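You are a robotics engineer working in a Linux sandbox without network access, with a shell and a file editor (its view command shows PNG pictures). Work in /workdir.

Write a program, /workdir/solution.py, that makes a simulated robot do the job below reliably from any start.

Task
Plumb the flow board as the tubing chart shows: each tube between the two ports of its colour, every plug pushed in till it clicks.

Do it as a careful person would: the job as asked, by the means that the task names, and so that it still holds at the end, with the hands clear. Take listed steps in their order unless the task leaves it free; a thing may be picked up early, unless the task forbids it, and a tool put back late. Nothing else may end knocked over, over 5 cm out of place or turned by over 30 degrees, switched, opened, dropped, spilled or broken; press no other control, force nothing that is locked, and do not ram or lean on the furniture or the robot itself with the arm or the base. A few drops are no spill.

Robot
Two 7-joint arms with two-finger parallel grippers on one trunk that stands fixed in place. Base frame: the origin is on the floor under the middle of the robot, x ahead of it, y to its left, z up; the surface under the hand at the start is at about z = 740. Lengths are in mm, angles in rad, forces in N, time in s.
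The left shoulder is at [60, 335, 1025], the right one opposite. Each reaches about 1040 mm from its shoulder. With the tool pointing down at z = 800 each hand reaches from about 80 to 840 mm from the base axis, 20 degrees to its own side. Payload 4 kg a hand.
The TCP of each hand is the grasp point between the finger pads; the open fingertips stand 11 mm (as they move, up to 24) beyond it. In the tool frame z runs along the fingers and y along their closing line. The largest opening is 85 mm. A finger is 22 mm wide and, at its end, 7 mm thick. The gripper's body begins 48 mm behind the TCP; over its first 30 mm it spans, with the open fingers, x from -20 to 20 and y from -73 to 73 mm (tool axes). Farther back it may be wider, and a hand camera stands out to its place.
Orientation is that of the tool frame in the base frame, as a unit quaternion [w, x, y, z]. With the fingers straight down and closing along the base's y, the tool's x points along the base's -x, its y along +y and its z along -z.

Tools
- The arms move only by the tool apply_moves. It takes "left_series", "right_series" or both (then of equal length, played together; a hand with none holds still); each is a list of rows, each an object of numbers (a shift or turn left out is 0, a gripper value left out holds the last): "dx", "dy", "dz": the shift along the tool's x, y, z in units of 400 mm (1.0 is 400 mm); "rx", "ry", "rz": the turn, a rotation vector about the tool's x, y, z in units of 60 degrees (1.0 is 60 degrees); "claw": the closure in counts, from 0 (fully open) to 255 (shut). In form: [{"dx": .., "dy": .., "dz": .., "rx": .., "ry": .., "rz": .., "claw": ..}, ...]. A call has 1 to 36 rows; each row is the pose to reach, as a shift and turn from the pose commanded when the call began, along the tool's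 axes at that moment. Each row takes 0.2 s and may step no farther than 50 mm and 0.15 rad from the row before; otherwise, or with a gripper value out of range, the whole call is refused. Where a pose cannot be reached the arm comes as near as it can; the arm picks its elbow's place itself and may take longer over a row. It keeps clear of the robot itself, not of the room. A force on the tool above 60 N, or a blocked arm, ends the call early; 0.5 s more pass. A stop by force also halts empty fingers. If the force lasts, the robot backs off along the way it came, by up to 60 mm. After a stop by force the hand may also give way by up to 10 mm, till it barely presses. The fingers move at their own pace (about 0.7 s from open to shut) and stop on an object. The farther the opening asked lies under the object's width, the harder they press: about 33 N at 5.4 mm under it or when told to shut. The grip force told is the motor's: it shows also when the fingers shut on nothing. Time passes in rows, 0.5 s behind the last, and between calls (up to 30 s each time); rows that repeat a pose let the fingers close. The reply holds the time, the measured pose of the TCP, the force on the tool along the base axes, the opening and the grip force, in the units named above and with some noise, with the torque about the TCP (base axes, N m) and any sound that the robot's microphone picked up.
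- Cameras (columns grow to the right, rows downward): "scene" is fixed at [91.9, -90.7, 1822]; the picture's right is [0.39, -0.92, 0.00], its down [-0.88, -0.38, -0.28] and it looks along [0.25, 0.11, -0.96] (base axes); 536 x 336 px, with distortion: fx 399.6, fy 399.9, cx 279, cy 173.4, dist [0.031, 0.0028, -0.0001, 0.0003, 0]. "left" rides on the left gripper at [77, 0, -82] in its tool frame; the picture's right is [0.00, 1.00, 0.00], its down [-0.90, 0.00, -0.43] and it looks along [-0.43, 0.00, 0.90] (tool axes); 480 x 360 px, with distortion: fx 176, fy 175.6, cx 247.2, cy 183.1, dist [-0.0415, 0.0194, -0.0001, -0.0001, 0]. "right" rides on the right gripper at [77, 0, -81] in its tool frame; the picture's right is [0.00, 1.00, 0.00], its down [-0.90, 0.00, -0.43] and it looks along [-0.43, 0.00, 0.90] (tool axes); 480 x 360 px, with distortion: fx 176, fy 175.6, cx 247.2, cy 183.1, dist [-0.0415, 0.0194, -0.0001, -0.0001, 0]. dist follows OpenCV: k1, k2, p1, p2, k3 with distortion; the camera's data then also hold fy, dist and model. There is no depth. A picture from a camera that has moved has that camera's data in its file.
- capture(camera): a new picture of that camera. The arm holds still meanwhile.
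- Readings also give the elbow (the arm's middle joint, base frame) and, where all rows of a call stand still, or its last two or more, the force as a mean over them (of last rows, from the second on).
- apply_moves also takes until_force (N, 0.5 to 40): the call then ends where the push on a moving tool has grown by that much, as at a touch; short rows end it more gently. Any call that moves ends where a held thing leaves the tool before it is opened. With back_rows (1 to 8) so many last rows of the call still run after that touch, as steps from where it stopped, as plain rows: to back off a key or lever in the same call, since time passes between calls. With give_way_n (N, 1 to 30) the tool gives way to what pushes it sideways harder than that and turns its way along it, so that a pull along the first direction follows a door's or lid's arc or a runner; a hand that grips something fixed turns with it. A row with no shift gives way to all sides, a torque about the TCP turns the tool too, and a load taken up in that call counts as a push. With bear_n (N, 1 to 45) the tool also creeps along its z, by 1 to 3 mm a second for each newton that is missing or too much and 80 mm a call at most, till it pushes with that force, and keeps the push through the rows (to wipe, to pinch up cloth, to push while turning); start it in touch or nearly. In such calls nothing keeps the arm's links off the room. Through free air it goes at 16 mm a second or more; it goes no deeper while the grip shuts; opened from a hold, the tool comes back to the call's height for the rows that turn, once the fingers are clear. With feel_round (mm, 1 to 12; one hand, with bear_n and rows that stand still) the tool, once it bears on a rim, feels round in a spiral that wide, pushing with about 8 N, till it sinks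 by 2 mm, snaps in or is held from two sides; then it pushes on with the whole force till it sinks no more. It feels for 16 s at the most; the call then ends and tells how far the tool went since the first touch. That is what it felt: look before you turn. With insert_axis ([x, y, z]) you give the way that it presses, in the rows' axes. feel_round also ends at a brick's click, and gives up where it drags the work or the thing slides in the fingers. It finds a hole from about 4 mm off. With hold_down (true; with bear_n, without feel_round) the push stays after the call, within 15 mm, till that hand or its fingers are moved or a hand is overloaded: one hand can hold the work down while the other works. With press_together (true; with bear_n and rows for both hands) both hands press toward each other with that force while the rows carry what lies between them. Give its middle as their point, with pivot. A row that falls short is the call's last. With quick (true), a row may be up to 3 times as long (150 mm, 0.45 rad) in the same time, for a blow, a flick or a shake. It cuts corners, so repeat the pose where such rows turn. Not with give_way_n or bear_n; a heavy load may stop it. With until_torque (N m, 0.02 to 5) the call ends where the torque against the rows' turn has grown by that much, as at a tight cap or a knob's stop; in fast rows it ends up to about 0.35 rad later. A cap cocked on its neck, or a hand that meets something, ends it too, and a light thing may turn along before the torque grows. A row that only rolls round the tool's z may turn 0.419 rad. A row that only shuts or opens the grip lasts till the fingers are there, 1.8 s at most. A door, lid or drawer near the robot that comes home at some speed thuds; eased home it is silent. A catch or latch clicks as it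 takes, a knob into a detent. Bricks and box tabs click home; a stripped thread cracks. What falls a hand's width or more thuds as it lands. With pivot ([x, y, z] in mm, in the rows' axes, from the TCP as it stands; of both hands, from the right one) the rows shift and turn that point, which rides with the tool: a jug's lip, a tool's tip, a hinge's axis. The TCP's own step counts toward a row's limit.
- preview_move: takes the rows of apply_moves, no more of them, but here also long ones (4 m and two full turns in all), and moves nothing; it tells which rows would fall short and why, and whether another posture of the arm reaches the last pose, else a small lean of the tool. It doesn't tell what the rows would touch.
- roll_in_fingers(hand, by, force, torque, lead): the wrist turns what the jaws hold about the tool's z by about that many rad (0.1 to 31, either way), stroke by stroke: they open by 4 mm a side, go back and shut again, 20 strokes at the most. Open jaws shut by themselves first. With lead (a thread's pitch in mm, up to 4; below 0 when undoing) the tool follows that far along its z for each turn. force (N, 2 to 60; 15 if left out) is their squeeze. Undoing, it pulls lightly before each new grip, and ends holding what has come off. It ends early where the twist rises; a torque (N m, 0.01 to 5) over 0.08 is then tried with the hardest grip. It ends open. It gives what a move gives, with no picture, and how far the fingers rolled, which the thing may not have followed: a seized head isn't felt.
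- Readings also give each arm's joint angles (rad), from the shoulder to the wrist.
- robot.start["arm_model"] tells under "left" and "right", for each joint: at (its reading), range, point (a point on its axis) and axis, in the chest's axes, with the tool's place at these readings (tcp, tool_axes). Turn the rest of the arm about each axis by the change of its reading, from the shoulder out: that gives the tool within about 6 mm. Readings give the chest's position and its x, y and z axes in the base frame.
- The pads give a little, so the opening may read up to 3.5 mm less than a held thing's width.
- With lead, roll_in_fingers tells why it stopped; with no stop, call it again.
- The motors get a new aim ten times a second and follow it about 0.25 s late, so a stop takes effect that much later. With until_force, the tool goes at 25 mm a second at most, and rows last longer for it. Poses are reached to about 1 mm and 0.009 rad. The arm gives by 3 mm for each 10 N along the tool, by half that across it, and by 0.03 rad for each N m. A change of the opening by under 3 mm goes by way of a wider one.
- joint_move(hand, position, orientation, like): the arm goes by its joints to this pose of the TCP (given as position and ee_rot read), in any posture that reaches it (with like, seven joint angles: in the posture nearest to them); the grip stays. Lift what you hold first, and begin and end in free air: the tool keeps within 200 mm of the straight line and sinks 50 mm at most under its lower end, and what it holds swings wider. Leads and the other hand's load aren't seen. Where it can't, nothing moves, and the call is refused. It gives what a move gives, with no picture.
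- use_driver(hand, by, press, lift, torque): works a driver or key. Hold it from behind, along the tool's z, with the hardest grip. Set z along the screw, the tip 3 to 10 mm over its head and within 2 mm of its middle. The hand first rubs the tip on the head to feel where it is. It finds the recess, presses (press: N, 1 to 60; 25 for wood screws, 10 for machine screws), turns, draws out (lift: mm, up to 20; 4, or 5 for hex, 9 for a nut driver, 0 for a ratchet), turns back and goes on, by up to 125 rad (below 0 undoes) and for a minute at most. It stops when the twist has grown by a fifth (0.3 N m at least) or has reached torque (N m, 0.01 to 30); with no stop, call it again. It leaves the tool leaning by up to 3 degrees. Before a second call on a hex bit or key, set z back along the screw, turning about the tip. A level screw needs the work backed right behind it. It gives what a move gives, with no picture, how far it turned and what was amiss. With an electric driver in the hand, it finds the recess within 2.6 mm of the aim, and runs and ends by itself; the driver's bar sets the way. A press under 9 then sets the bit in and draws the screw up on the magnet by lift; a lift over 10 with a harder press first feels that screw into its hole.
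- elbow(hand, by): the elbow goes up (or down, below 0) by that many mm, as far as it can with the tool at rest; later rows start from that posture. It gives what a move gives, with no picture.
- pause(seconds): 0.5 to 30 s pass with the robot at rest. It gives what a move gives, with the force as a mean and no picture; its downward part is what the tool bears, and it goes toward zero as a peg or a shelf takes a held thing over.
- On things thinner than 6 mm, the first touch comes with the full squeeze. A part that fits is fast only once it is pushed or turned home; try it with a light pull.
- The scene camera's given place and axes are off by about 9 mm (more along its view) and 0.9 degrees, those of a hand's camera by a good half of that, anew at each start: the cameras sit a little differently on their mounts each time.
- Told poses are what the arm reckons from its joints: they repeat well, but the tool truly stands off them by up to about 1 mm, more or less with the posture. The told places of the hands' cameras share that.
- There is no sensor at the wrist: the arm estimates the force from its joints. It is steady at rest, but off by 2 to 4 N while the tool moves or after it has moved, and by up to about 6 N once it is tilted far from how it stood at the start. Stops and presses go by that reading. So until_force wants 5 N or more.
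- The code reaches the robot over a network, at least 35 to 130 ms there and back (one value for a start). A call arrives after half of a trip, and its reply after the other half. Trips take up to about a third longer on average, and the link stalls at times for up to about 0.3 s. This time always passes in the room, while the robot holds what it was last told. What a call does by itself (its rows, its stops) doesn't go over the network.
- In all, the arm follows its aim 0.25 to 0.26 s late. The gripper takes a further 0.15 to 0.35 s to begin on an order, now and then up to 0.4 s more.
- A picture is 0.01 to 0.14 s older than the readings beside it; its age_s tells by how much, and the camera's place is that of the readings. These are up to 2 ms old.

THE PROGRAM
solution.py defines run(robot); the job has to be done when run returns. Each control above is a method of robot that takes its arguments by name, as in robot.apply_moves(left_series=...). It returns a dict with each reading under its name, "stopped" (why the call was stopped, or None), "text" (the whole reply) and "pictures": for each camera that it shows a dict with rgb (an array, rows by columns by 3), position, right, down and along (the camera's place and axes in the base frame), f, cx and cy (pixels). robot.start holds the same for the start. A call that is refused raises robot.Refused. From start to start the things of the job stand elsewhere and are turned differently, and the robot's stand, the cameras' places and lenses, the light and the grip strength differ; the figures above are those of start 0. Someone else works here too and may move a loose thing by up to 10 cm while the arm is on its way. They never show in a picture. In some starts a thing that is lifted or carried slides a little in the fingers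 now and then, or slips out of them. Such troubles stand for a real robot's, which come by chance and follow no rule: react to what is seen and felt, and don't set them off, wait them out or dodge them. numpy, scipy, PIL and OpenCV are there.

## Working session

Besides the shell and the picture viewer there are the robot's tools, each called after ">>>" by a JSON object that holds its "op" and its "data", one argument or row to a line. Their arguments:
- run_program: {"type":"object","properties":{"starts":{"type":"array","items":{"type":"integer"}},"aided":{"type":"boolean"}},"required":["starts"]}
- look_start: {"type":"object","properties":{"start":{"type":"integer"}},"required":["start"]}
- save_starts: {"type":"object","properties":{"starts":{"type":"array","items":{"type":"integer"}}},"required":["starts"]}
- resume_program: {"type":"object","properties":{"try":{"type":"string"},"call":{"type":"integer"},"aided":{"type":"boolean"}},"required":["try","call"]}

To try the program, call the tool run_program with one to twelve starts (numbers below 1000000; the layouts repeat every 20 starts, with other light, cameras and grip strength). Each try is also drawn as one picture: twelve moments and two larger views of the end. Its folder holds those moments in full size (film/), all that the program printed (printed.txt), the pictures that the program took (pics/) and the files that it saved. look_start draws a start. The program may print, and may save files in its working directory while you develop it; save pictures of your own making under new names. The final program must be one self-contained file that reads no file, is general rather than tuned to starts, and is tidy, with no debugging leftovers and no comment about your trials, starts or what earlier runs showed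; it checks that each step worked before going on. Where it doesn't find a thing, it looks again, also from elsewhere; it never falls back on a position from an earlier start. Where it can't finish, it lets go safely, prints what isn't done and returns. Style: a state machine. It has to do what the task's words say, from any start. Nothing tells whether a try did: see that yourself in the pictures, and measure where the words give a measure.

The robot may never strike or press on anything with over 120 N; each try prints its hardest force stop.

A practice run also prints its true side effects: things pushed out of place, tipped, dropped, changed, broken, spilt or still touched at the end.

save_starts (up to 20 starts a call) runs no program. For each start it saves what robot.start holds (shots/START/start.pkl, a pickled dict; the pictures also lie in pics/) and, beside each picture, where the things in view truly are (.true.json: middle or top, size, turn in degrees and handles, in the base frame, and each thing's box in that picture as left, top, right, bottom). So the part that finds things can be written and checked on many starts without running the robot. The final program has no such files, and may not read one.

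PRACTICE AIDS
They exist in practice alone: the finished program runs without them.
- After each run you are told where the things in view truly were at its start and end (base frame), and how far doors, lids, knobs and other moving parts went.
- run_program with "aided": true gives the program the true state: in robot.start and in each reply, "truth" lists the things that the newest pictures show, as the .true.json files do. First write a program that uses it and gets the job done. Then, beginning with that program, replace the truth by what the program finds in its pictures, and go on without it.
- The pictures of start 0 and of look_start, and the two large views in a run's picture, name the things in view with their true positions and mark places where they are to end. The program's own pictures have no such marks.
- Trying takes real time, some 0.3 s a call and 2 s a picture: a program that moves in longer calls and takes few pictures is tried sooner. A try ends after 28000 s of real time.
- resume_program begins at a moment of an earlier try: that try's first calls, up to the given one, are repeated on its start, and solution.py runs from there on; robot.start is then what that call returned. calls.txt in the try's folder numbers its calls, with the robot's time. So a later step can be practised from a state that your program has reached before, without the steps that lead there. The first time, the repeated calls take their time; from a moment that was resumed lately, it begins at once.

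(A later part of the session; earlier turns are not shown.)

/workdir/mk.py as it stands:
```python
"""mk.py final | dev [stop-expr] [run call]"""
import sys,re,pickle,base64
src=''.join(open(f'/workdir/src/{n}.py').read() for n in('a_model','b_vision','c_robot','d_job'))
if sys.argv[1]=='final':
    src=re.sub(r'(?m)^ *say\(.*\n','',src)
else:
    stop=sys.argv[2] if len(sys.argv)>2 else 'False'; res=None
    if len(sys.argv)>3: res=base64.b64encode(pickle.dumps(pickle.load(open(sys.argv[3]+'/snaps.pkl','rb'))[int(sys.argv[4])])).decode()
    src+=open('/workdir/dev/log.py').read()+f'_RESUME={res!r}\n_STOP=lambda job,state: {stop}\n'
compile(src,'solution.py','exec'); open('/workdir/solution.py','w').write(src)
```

```bash
cd /workdir && cat src/b_vision.py
```

```text
# ---------------------------------------------------------------- pictures

GAMMA = 1.6


def ramp(values, low, high):
    return np.clip((values - low) / (high - low), 0, 1)


def likeness(rgb, colour, ground):
    """How much pixels look like a tube colour or like a plug's tan tip, from 0 to 1.

    Black is what is darker than the ground, which is given as a brightness.
    """
    hue, saturation, value = np.moveaxis(cv2.cvtColor(rgb, cv2.COLOR_RGB2HSV), -1, 0)
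    if colour == "black":
        return ramp(np.log((ground + 8) / (value + 8)), 0.2, 0.7) * ramp(saturation, 0.55, 0.35)
    if colour == "yellow":  # glare makes yellow paler, but also turns it away from tan
        saturation = saturation + 0.3 * ramp(hue, 42, 50)
    middle, width, pale, full = {
        "red": (0, 14, 0.3, 0.55), "yellow": (51, 11, 0.42, 0.62), "green": (125, 27, 0.2, 0.42),
        "blue": (222, 20, 0.28, 0.52), "tan": (34, 16, 0.12, 0.3)}[colour]
    away = np.abs(wrapped(hue - middle))
    return ramp(away, width + 10, width) * ramp(saturation, pale, full) * ramp(value, 12, 28)


class Camera:
    """The camera of a picture; `mount` is its shift and turn (rad) from its told place."""

    def __init__(self, picture, mount=np.zeros(6)):
        axes = np.column_stack([picture[key] for key in ("right", "down", "along")])
        self.picture = picture
        self.position = picture["position"] + axes @ mount[:3]
        self.axes = axes @ Rotation.from_rotvec(mount[3:]).as_matrix()
        self.focal = picture["f"]

    def project(self, points):
        picture = self.picture
        local = (points - self.position) @ self.axes
        depth = np.maximum(local[..., 2], 1.0)
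        x, y = np.clip(local[..., 0] / depth, -3, 3), np.clip(local[..., 1] / depth, -3, 3)
        k1, k2, p1, p2, k3 = picture.get("dist", np.zeros(5))
        r2 = x * x + y * y
        radial = 1 + r2 * (k1 + r2 * (k2 + r2 * k3))
        column = x * radial + 2 * p1 * x * y + p2 * (r2 + 2 * x * x)
        row = y * radial + 2 * p2 * x * y + p1 * (r2 + 2 * y * y)
        return np.stack([column * self.focal + picture["cx"],
                         row * picture.get("fy", self.focal) + picture["cy"]], axis=-1)


class View(Camera):
    """A picture that is looked up by points in the room. `hand` is (TCP, tool axes, opening)."""

    def __init__(self, picture, mount=np.zeros(6), gains=np.ones(3), hand=None):
        super().__init__(picture, mount)
        self.rgb = (picture["rgb"] * gains).astype(np.float32)
        self.free = np.ones(self.rgb.shape[:2], np.float32)
        if hand is not None:
            self._hide_fingers(*hand)
        self._layers = {}

    def _hide_fingers(self, position, axes, width):
        corners = [self.project(position + lattice(*box) @ axes.T) for box in finger_boxes(width)]
        for pad, *links in (corners[:4], corners[4:]):
            for outline in (pad, np.vstack(links[:2]), links[2]):
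                cv2.fillConvexPoly(self.free, cv2.convexHull(np.rint(outline).astype(np.int32)), 0)

    def sample(self, image, points):
        """The image's values at points in the room, 0 outside the picture."""
        return self.read(image, self.project(points))

    @staticmethod
    def read(image, pixels, method=cv2.INTER_LINEAR):
        flat = pixels.reshape(-1, 2).astype(np.float32)
        block = np.resize(flat, (len(flat) // 1024 + 1, 1024, 2))
        values = cv2.remap(image, block, None, method).reshape(-1, *image.shape[2:])
        return values[:len(flat)].reshape(pixels.shape[:-1] + image.shape[2:])

    def layers(self, colour, distance):
        """Likeness to the colour, likeness to a plug's tip, and visibility, for plugs this far away."""
        width = 2 * BODY[2] * self.focal / max(distance, 100)
        size = 7 + 6 * int(width / 4)
        if (colour, size) not in self._layers:
            smooth = cv2.GaussianBlur(self.rgb, (0, 0), 0.6)
            ground = cv2.morphologyEx(smooth.max(axis=2), cv2.MORPH_CLOSE,
                                      cv2.getStructuringElement(cv2.MORPH_ELLIPSE, (size, size)))
            maps = [likeness(smooth, name, ground) * self.free for name in (colour, "tan")]
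            self._layers[colour, size] = np.dstack(maps + [self.free]).astype(np.float32)
        return self._layers[colour, size]

    def shows(self, colour, points):
        """The layers' values at points in the room."""
        distance = np.linalg.norm(points.reshape(-1, 3)[::20] - self.position, axis=1).min()
        return self.sample(self.layers(colour, distance), points)


# ---------------------------------------------------------------- board and chart

def shades(rgb):
    """Brightness and two colour contrasts, on a log scale."""
    mix = np.array([[0.33, 1.2, 0.5], [0.33, -1.2, 0.5], [0.33, 0.0, -1.0]], np.float32)
    return np.log(np.asarray(rgb, np.float32) + 15) @ mix


def pattern(chart):
    """Points on the board, or on its drawing, with their shades."""
    uv = lattice(np.arange(-168.0, 169, 12), np.arange(-92.0, 93, 11))
    uv = uv[np.linalg.norm(uv[:, None] - np.array(list(PORTS.values())), axis=2).min(axis=1) > 10]
    rgb = np.tile(PAPER_RGB if chart else PLATE_RGB, (len(uv), 1))
    for middle, half, radius, _, real, drawn in BLOCKS:
        rgb[outline_gap(uv, middle, half, radius) < 0] = drawn if chart else real
    if chart:
        return on_chart(uv), shades(rgb)
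    height = board_height(uv)
    unshaded = height == board_height(uv, margin=8)
    return np.column_stack([uv, height])[unshaded], shades(rgb)[unshaded]


def find_pattern(views, chart, guesses):
    """The frame, near one of the guesses (x, y, yaw), in which the pattern fits the views best."""
    points, wanted = pattern(chart)
    images = [np.dstack([shades(cv2.GaussianBlur(v.rgb, (0, 0), 1.5)), v.free]) for v in views]

    def score(places, stride=1):
        local, model = points[::stride], wanted[::stride]
        world = (places[:, None, :3] + local[:, :1] * level(places[:, 3:])
                 + local[:, 1:2] * level(places[:, 3:] + 90) + local[:, 2:] * UP)
        total, weight = 0.0, 0.0
        for view, image in zip(views, images):
            seen = view.sample(image, world)
            free = seen[..., 3:] > 0.99
            count = free.sum(axis=1, keepdims=True) + 1e-6
            a, b = ((x - (x * free).sum(axis=1, keepdims=True) / count) * free
                    for x in (seen[..., :3], model))
            norm = np.sqrt((a * a).sum(axis=(1, 2)) * (b * b).sum(axis=(1, 2))) + 1e-6
            share = (count.ravel() / len(local)) ** 2
            total, weight = total + share * (a * b).sum(axis=(1, 2)) / norm, weight + share
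        return total / np.maximum(weight, 0.7)

    places = np.insert(np.asarray(guesses, float), 2, TABLE_Z, axis=1)
    rough = np.concatenate([score(part, 3) for part in np.array_split(places, len(places) // 1500 + 1)])
    fits = [climb(score, place, (10, 10, 6, 4), 8, 100) for place in places[np.argsort(-rough)[:4]]]
    best, quality = max(fits, key=lambda fit: fit[1])
    return Frame(*best), quality


def peak(scores):
    """Row and column of an array's maximum, to a fraction of a cell; None on its rim."""
    row, column = np.unravel_index(scores.argmax(), scores.shape)
    if not (0 < row < scores.shape[0] - 1 and 0 < column < scores.shape[1] - 1):
        return None
    lines = (scores[row - 1:row + 2, column], scores[row, column - 1:column + 2])
    return np.array([row, column]) + [(a - c) / (2 * (a - 2 * b + c) - 1e-9) for a, b, c in lines]


def find_rings(view, board, reach=6.0, cell=0.4):
    """The pixels at the middles of the port rings that the view shows whole."""
    steps = cell * np.arange(-round((11.6 + reach) / cell), round((11.6 + reach) / cell) + 1)
    patch = lattice(steps, steps, [0.0]).reshape(len(steps), len(steps), 3)
    rim = round(reach / cell)
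    radius = np.linalg.norm(patch, axis=2)[rim:-rim, rim:-rim]
    ring = ((radius < RING_RADIUS) - 0.6 * (radius < HOLE_RADIUS)).astype(np.float32)
    ring = cv2.GaussianBlur(ring, (0, 0), 2)
    found = {}
    for name in RINGED_PORTS:
        middle = port_place(board, name)
        if view.sample(view.free, middle + patch[rim:-rim, rim:-rim]).min() < 1:
            continue
        grey = view.sample(view.rgb, middle + patch).mean(axis=2)
        scores = cv2.matchTemplate(grey, ring, cv2.TM_CCOEFF_NORMED)
        best = peak(scores)
        if best is not None and scores.max() > 0.8:
            found[name] = view.project(middle + np.append((best - rim) * cell, 0))
    return found


def calibrate(sightings, board):
    """Fit the board's frame and a camera's mount to (picture, rings) pairs; also the error in px."""
    def misses(x):
        frame, parts = Frame(*x[:4]), []
        for (picture, rings), wobble in zip(sightings, x[10:].reshape(-1, 6)):
            places = np.array([port_place(frame, name) for name in rings])
            parts.append(Camera(picture, x[4:10] + wobble).project(places) - list(rings.values()))
        return np.concatenate(parts).ravel()

    leeway = np.array([1e3, 1e3, 3, 1e3] + [10] * 3 + [0.015] * 3
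                      + ([0.3] * 3 + [0.0007] * 3) * len(sightings))
    start = np.zeros(len(leeway))
    start[:4] = *board.origin[:2], TABLE_Z, board.yaw
    fit = start
    for loss in ("linear", "soft_l1"):
        fit = least_squares(lambda x: np.append(misses(x) / 0.15, (x - start) / leeway), fit,
                            loss=loss, f_scale=2.0, x_scale="jac").x
    return Frame(*fit[:4]), fit[4:10], np.median(np.abs(misses(fit)))


def plate_colour(view, board):
    """The colour in which the view shows the board's grey plate."""
    points, _ = pattern(chart=False)
    places = board.to_base(points[points[:, 2] == PLATE_TOP])
    return np.median(view.sample(view.rgb, places)[view.sample(view.free, places) == 1], axis=0)


def read_chart(view, chart):
    """The two ports of each colour, or None where the view doesn't show that beyond doubt."""
    spot = lattice([-3.0, 0, 3], [-3.0, 0, 3])
    paper = view.sample(view.rgb, chart.to_base(pattern(chart=True)[0]))
    white = np.percentile(paper, 70, axis=0).astype(np.float32)
    routes = {colour: [] for colour in COLOURS}
    for name, uv in PORTS.items():
        places = chart.to_base(on_chart(uv + spot))
        rgb = view.sample(view.rgb, places[None]) * 200 / white
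        votes = {colour: np.median(likeness(rgb, colour, 130)) for colour in COLOURS}
        colour = max(votes, key=votes.get)
        if votes[colour] < 0.3 or view.sample(view.free, places).min() < 1:
            return None
        routes[colour].append(name)
    return routes if all(len(names) == 2 for names in routes.values()) else None


# ---------------------------------------------------------------- plugs

def outline_points(camera, middles, axes, marks):
    """Points on the outlines of plugs as a camera sees them.

    A mark is (along the axis, sideways, bulge of an end face, shift along the axis's image).
    """
    ray = unit(middles - camera.position)
    side = unit(np.cross(axes, ray))
    forward = np.cross(ray, side)
    along, sideways, bulge, shift = (marks[:, k, None] for k in range(4))
    centres = middles[:, None] + along * axes[:, None]
    slant = ((centres - camera.position) * axes[:, None]).sum(axis=2, keepdims=True)
    rim = np.cross(axes, side)[:, None] * np.sign(slant)
    return centres + sideways * side[:, None] + bulge * rim + shift * forward[:, None]


# How far the middle and the axis of a plug may be from a guess.
LYING, FREE = (2, 2, 0.2, 0.15, 0.15, 0.004), (2.5, 2.5, 2.5, 0.12, 0.12, 0.12)
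SHIFTED = (5, 5, 2, 0.008, 0.008, 0.008)
PLUG_ZONES = {
    "body": np.vstack([lattice([-11, -5, 1, 7], [-5, 0, 5], [0], [0]),
                       lattice([BODY[0]], [-3, 3], [-6], [2]), lattice([BODY[1]], [-4.5, 4.5], [5], [-2])]),
    "left": lattice([-11, -5, 1, 7], [-9.5], [0], [0]),
    "right": lattice([-11, -5, 1, 7], [9.5], [0], [0]),
    "front": lattice([BODY[1]], [-6, 6], [4], [3]),
    "back": lattice([BODY[0]], [-6.5, 6.5], [-3], [-3.5]),
    "neck": lattice([-16, -19, -24], [0], [0], [0]),
    "tip": lattice([15, 18], [0], [0], [0]),
}


def plug_scores(view, colour, middles, axes):
    """How well plugs at these places explain the view: 1 at best, near 0 for nothing there."""
    marks = np.vstack(list(PLUG_ZONES.values()))
    seen = view.shows(colour, outline_points(view, middles, axes, marks))
    ends = np.cumsum([len(zone) for zone in PLUG_ZONES.values()])[:-1]
    body, left, right, front, back, neck, tip = (z.mean(axis=1) for z in np.split(seen, ends, axis=1))
    around = np.array([z[:, 0] + 0.4 * (1 - z[:, 2]) for z in (left, right, front, back)])
    ground = 0.6 * around.mean(axis=0) + 0.4 * around.max(axis=0)
    right_way = neck[:, 0] - tip[:, 0]
    ends_match = 0.15 * (np.minimum(right_way, 5 * right_way + 0.5) + tip[:, 1] * (1 - tip[:, 0]) * body[:, 0])
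    return 0.7 * (body[:, 0] - ground) + ends_match


def edge_marks():
    """Marks on a plug's outline, and the same marks 1 mm farther out."""
    sides = [(s, BODY[2]) for s in np.arange(-12.0, 9, 2)] + [(s, TIP[2]) for s in (14, 15.5, 17, 18)]
    sides += [(s, NECK[2]) for s in (-18.5, -17)] + [(s, TUBE_RADIUS) for s in (-23, -25)]
    marks = [((s, sign * r, 0, 0), (0, sign, 0, 0)) for s, r in sides for sign in (-1, 1)]
    for s, radius, offsets in ((BODY[0], BODY[2], (5.2,)), (BODY[1], BODY[2], (4, 5.2)),
                               (TIP[1], TIP[2] - 0.5, (0.6,))):
        for offset, sign in itertools.product(offsets, (-1, 1)):
            bulge = np.sign(s) * np.sqrt(radius ** 2 - offset ** 2)
            marks.append(((s, sign * offset, bulge, 0), (0, 0, 0, np.sign(s))))
    inner, outward = np.array(marks).transpose(1, 0, 2)
    return inner, inner + outward


def find_edges(view, plug, reach):
    """Pixels on the edges next to a plug's outline, their normals and their weights."""
    inner, outer = (view.project(outline_points(view, plug.middle[None], plug.axis[None], marks)[0])
                    for marks in edge_marks())
    normals = unit(outer - inner)
    steps = np.arange(-4, 4.01, 0.125)
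    lines = inner[:, None] + steps[:, None] * normals[:, None]
    light = np.abs(view.read(view.rgb ** GAMMA, lines, cv2.INTER_CUBIC))
    grain = 3.0 * (light.mean(axis=(1, 2))[:, None] + 1) ** 0.7
    light += 1.2 * (light - light.mean(axis=2, keepdims=True))  # colour counts more than shade
    slope = np.linalg.norm(light[:, 12:] - light[:, :-12], axis=2) / grain
    steps = steps[6:-6]
    crests = slope * (slope == maximum_filter(slope, size=(1, 7)))
    best = (crests * np.exp(-0.5 * (steps / reach) ** 2)).argmax(axis=1)
    weights = ramp(slope[np.arange(len(best)), best], 0.3, 2.0) * (np.abs(steps[best]) < steps[-1])
    weights *= view.read(view.free, lines).min(axis=1)
    return inner + steps[best, None] * normals, normals, weights


def sharpen_plug(views, plug, leeway):
    """Fit a plug's outline to the edges in the views; its score is the share of edges that fit."""
    marks, _ = edge_marks()
    start = fit = np.append(plug.middle, plug.axis)

    def misses(x):
        outlines = (v.project(outline_points(v, x[None, :3], unit(x[None, 3:]), marks)[0]) for v in views)
        return np.concatenate([((outline - pixels) * normals).sum(axis=1)
                               for outline, (pixels, normals, _) in zip(outlines, edges)])

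    for reach in (2.0, 1.3, 1.0):
        edges = [find_edges(view, Plug(fit[:3], unit(fit[3:])), reach) for view in views]
        weights = np.concatenate([edge[2] for edge in edges])
        fit = least_squares(lambda x: np.append(misses(x) * weights, 0.2 * (x - start) / leeway),
                            fit, loss="cauchy", f_scale=0.4 * reach).x
    return Plug(fit[:3], unit(fit[3:]), np.mean((np.abs(misses(fit)) < 0.8) & (weights > 0.2)))


def fit_plug(views, colour, guess, leeway, usual_axis=None):
    """The plug near a guess that fits the views' colours and edges best.

    `leeway` tells how far its middle and its axis may be from the guess. As glare can hide
    the colour of one side, the edges are also tried all round with the `usual_axis`.
    """
    def score(x):
        size = np.linalg.norm(x[:, 3:], axis=1)
        scores = [plug_scores(view, colour, x[:, :3], unit(x[:, 3:])) for view in views]
        return np.mean(scores, axis=0) - 0.1 * (size - 1) ** 2

    best, by_colour = climb(score, np.append(guess.middle, guess.axis), leeway)
    starts = [Plug(best[:3], unit(best[3:])), Plug(best[:3], guess.axis), guess]
    if usual_axis is not None:
        starts += [Plug(best[:3] + shift, usual_axis) for shift in lattice([-3, 0, 3], [-3, 0, 3], [0])]
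    plug = max((sharpen_plug(views, start, leeway) for start in starts), key=lambda plug: plug.score)
    by_colour = min(by_colour, score(np.append(plug.middle, plug.axis)[None])[0] + 0.2)
    return Plug(plug.middle, plug.axis, np.sqrt(max(by_colour, 0)) * plug.score ** 2)


def distinct(plugs):
    """The plugs, best first, without those that lie on a better one."""
    kept = []
    for plug in sorted(plugs, key=lambda plug: -plug.score):
        if all(np.linalg.norm(plug.middle - better.middle) > 17 for better in kept):
            kept.append(plug)
    return kept


def search_plugs(views, colour, places, axes, leeway, count):
    """The best few plugs that lie apart, starting from all pairs of these places and axes."""
    shown = np.min([view.shows(colour, places)[:, 0] for view in views], axis=0)
    places = places[shown > 0.2]
    if not len(places):
        return []
    scores = np.array([np.mean([plug_scores(view, colour, places, np.tile(axis, (len(places), 1)))
                                for view in views], axis=0) for axis in axes])
    plugs = []
    for _ in range(count):
        if scores.max() < 0.1:
            break
        axis, place = np.unravel_index(scores.argmax(), scores.shape)
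        senses = (1, -1) if abs(axes[axis, 2]) < 0.6 else (1,)
        plugs += [fit_plug(views, colour, Plug(places[place], sense * axes[axis]), leeway) for sense in senses]
        scores[:, np.linalg.norm(places - places[place], axis=1) < 20] = 0
    return distinct(plugs)


def find_lying(view, colour, board, chart):
    """Plugs of a colour that seem to lie flat on the table or on the board."""
    local = lattice(np.arange(-620.0, 720, 4), np.arange(-140.0, 420, 4), [0.0])
    local[:, 2] = board_height(local, margin=3) + BODY[2]
    places = board.to_base(local)
    for share in (0.0, 0.15, 0.3, 0.5):
        sight = chart.to_local(places + share * (view.position - places))
        places = places[np.maximum(sight[:, 2], 0) >= chart_height(sight, margin=0)]
    axes = level(np.arange(0.0, 360, 20))
    return search_plugs([view], colour, places, axes, LYING, count=10)


def find_propped(views, colour, seen):
    """The plug that only seems to lie flat in the first view, or None."""
    ray = unit(seen.middle - views[0].position)
    places = seen.middle + np.outer(np.arange(-70, 50, 2), ray)
    axes = unit(seen.axis + np.outer(np.linspace(-1.2, 1.2, 9), ray))
    return next(iter(search_plugs(views, colour, places, axes, FREE, count=2)), None)


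def crowding(view, plug, along):
    """From 0 to 1, how much of the tubes lies where the fingers would come down beside a plug."""
    spots = lattice(along + np.arange(-14.0, 13, 1.5), np.r_[-22:-11:1.5, 11.5:23:1.5], [-3.0])
    places = plug.middle + spots @ turn(UP, heading_of(plug.axis)).T
    return max(np.percentile(view.shows(colour, places)[:, 0], (80, 97)).mean() for colour in COLOURS)


def stirred(before, after, colour):
    """Whether something of this colour has moved between two pictures from one place."""
    change = cv2.blur((after.layers(colour, 170) - before.layers(colour, 170))[..., 0], (2, 5))
    say("stirred", np.sum(np.abs(change) > 0.45))
    return np.sum(np.abs(change) > 0.45) > 12


def find_hanging(views, colour, near):
    """The plug that hangs tip down somewhere near a place, or None."""
    places = near + lattice(np.arange(-80.0, 81, 3.5), np.arange(-130.0, 131, 3.5), np.arange(-60.0, 85, 4))
    places = places[np.linalg.norm(places - views[-1].position, axis=1) > 110]
    axes = unit(lattice(*[[-0.9, -0.35, 0, 0.35, 0.9]] * 2, [-1.0]))
    plugs = search_plugs(views, colour, places, axes, FREE, count=4)
    plugs += [fit_plug(views, colour, plug, FREE, -UP) for plug in plugs[:2]]
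    return next(iter(distinct(plugs)), None)


def shows_plug(view, colour, plug):
    return plug_scores(view, colour, plug.middle[None], plug.axis[None])[0] > 0.2
```

```bash
cd /workdir && cat dev/log.py; cat lg.sh tl.sh sec.sh; python mk.py dev "sum(v for k,v in job.setbacks.items() if not isinstance(k,tuple))>=9"
```

```text
# ---- dev logging
import pickle as _pk, time as _tm
_LOG=open('log.txt','w'); _T0=_tm.time(); _ST={}; _N=[0]; _CAPS={}
def say(*a):
    with np.printoptions(precision=2,suppress=True,linewidth=200): print('   #',*a,file=_LOG,flush=True)
_call=Rig.call
def _logged(self,control,**kw):
    if not _ST: _ST.update({k:v for k,v in self.robot.start.items() if k!='pictures'})
    _N[0]+=1
    try: rep=_call(self,control,**kw)
    except Setback as e:
        print(_N[0],'REFUSED',e,file=_LOG,flush=True); raise
    _ST.update({k:v for k,v in rep.items() if k!='pictures'})
    head='%d t%.1f r%.0f %s'%(_N[0],_ST['time'],_tm.time()-_T0,control.replace('apply_',''))
    if control=='capture':
        c=kw['camera']; pic=rep['pictures'][c]; h=[x for x in self.hands if x.name==c]
        name='c%03d_%s'%(_N[0],c)
        d=dict(pic={k:v for k,v in pic.items() if k!='rgb'},png=cv2.imencode('.png',pic['rgb'][...,::-1])[1],state={k:v for k,v in _ST.items() if k!='arm_model'})
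        if h: d.update(mount=h[0].mount,gains=h[0].gains,board=h[0].board and (*h[0].board.origin,h[0].board.yaw),plug=h[0].plug and (h[0].plug.middle,h[0].plug.axis))
        j=_JOB[0]; d.update(colour=getattr(j,'colour',None),chart=j.chart and (*j.chart.origin,j.chart.yaw),step=_JOB[1])
        _pk.dump(d,open(name+'.pkl','wb')); print(head,name,file=_LOG,flush=True)
    else:
        hs=[h for h in self.hands if h.name+'_series' in kw or kw.get('hand')==h.name]
        extra=[x for x in rep['text'].split('\n') if not x.startswith(('left_','right_','chest','time','left joints','right joints'))]
        opts={k:v for k,v in kw.items() if k in('until_force','bear_n','feel_round','seconds')}
        print(head,*['| %s %s h%.0f r%.0f l%.0f F%s w%.1f g%.0f q%s'%(h.name[0].upper(),h.position.tolist(),h.heading,h.roll,h.lean,np.round(h.force).astype(int).tolist(),h.width,_ST[h.name+'_grasp_force'],np.round(_ST[h.name+'_joint angles'],1).tolist()) for h in hs],opts or '',extra or '',file=_LOG,flush=True)
    return rep
Rig.call=_logged
_JOB=[None,None]
def _snap(job):
    def fr(f): return f and (*f.origin,f.yaw)
    def enc(v):
        if isinstance(v,Frame): return ('F',fr(v))
        if isinstance(v,Plug): return ('P',(v.middle,v.axis,v.score))
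        if isinstance(v,Hand): return ('H',v.name)
        if isinstance(v,State): return ('S',v.name)
        if isinstance(v,Counter): return ('C',[((k[0],k[1].name) if isinstance(k,tuple) else k,n) for k,n in v.items()])
        if isinstance(v,list): return ('L',[enc(x) for x in v])
        return ('V',v)
    return dict(job={k:enc(v) for k,v in vars(job).items() if k not in('rig','hands')},hands=[{k:enc(v) for k,v in vars(h).items()} for h in job.rig.hands])
def _restore(job,snap):
    def dec(e):
        t,v=e
        return Counter({(k[0],State[k[1]]) if isinstance(k,tuple) else k:n for k,n in v}) if t=='C' else State[v] if t=='S' else Frame(*v) if t=='F' else Plug(*v) if t=='P' else job.rig.hands[v=='right'] if t=='H' else [dec(x) for x in v] if t=='L' else v
    for k,e in snap['job'].items(): setattr(job,k,dec(e))
    for h,d in zip(job.rig.hands,snap['hands']):
        for k,e in d.items(): setattr(h,k,dec(e))
_SNAPS={}
_step=Job.step
def _lstep(self,state):
    _JOB[:]=self,state.name
    if _RESUME and not _SNAPS:
        import base64
        snap=_pk.loads(base64.b64decode(_RESUME)); _restore(self,snap); state=State[snap['state']]; _N[0]=snap['n']; _JOB[1]=state.name
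    _SNAPS[_N[0]]=dict(_snap(self),state=state.name,n=_N[0]); _pk.dump(_SNAPS,open('snaps.pkl','wb'))
    print('==',state.name,getattr(self,'colour',None),'after call',_N[0],file=_LOG,flush=True)
    if _STOP(self,state): return State.DONE
    return _step(self,state)
Job.step=_lstep
_print=print
def print(*a,**k):
    if 'file' not in k: _print('!!',*a,file=_LOG,flush=True)
    _print(*a,**k)
#!/bin/bash
# lg.sh runno pattern width
for r in /workdir/runs/$1_*; do echo "--- $r $(grep -E '^[0-9]+ t' $r/log.txt | tail -1 | cut -d' ' -f1-3)"; grep -E "$2" $r/log.txt | sed -e 's/array(//g; s/np.float64(//g; s/np.float32(//g; s/Plug(middle=//g; s/  */ /g; s/\(\.[0-9][0-9]\)[0-9]*/\1/g' | cut -c1-${3:-200}; done
#!/bin/bash
# tl.sh run nlines [width] [skip-regex] [end line]
sed -e 's/array(//g; s/np.float64(//g; s/np.float32(//g; s/Plug(middle=//g; s/  */ /g; s/\(\.[0-9][0-9]\)[0-9]*/\1/g; s/ q\[[^]]*\]//g; s/ r[0-9]* moves |//' /workdir/runs/$1/log.txt | head -${5:-100000} | grep -vE "${4:-choices|capture|stirred|pause}" | tail -$2 | cut -c1-${3:-170}
#!/bin/bash
# sec.sh run pattern nlines [width] [skip]
grep -m1 -A$3 -E "$2" /workdir/runs/$1/log.txt | sed -e 's/array(//g; s/np.float64(//g; s/np.float32(//g; s/Plug(middle=//g; s/  */ /g; s/\(\.[0-9][0-9]\)[0-9]*/\1/g; s/ r[0-9]* moves |//' | grep -vE "${5:-choices|stirred|pause|176.0}" | cut -c1-${4:-200}
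```

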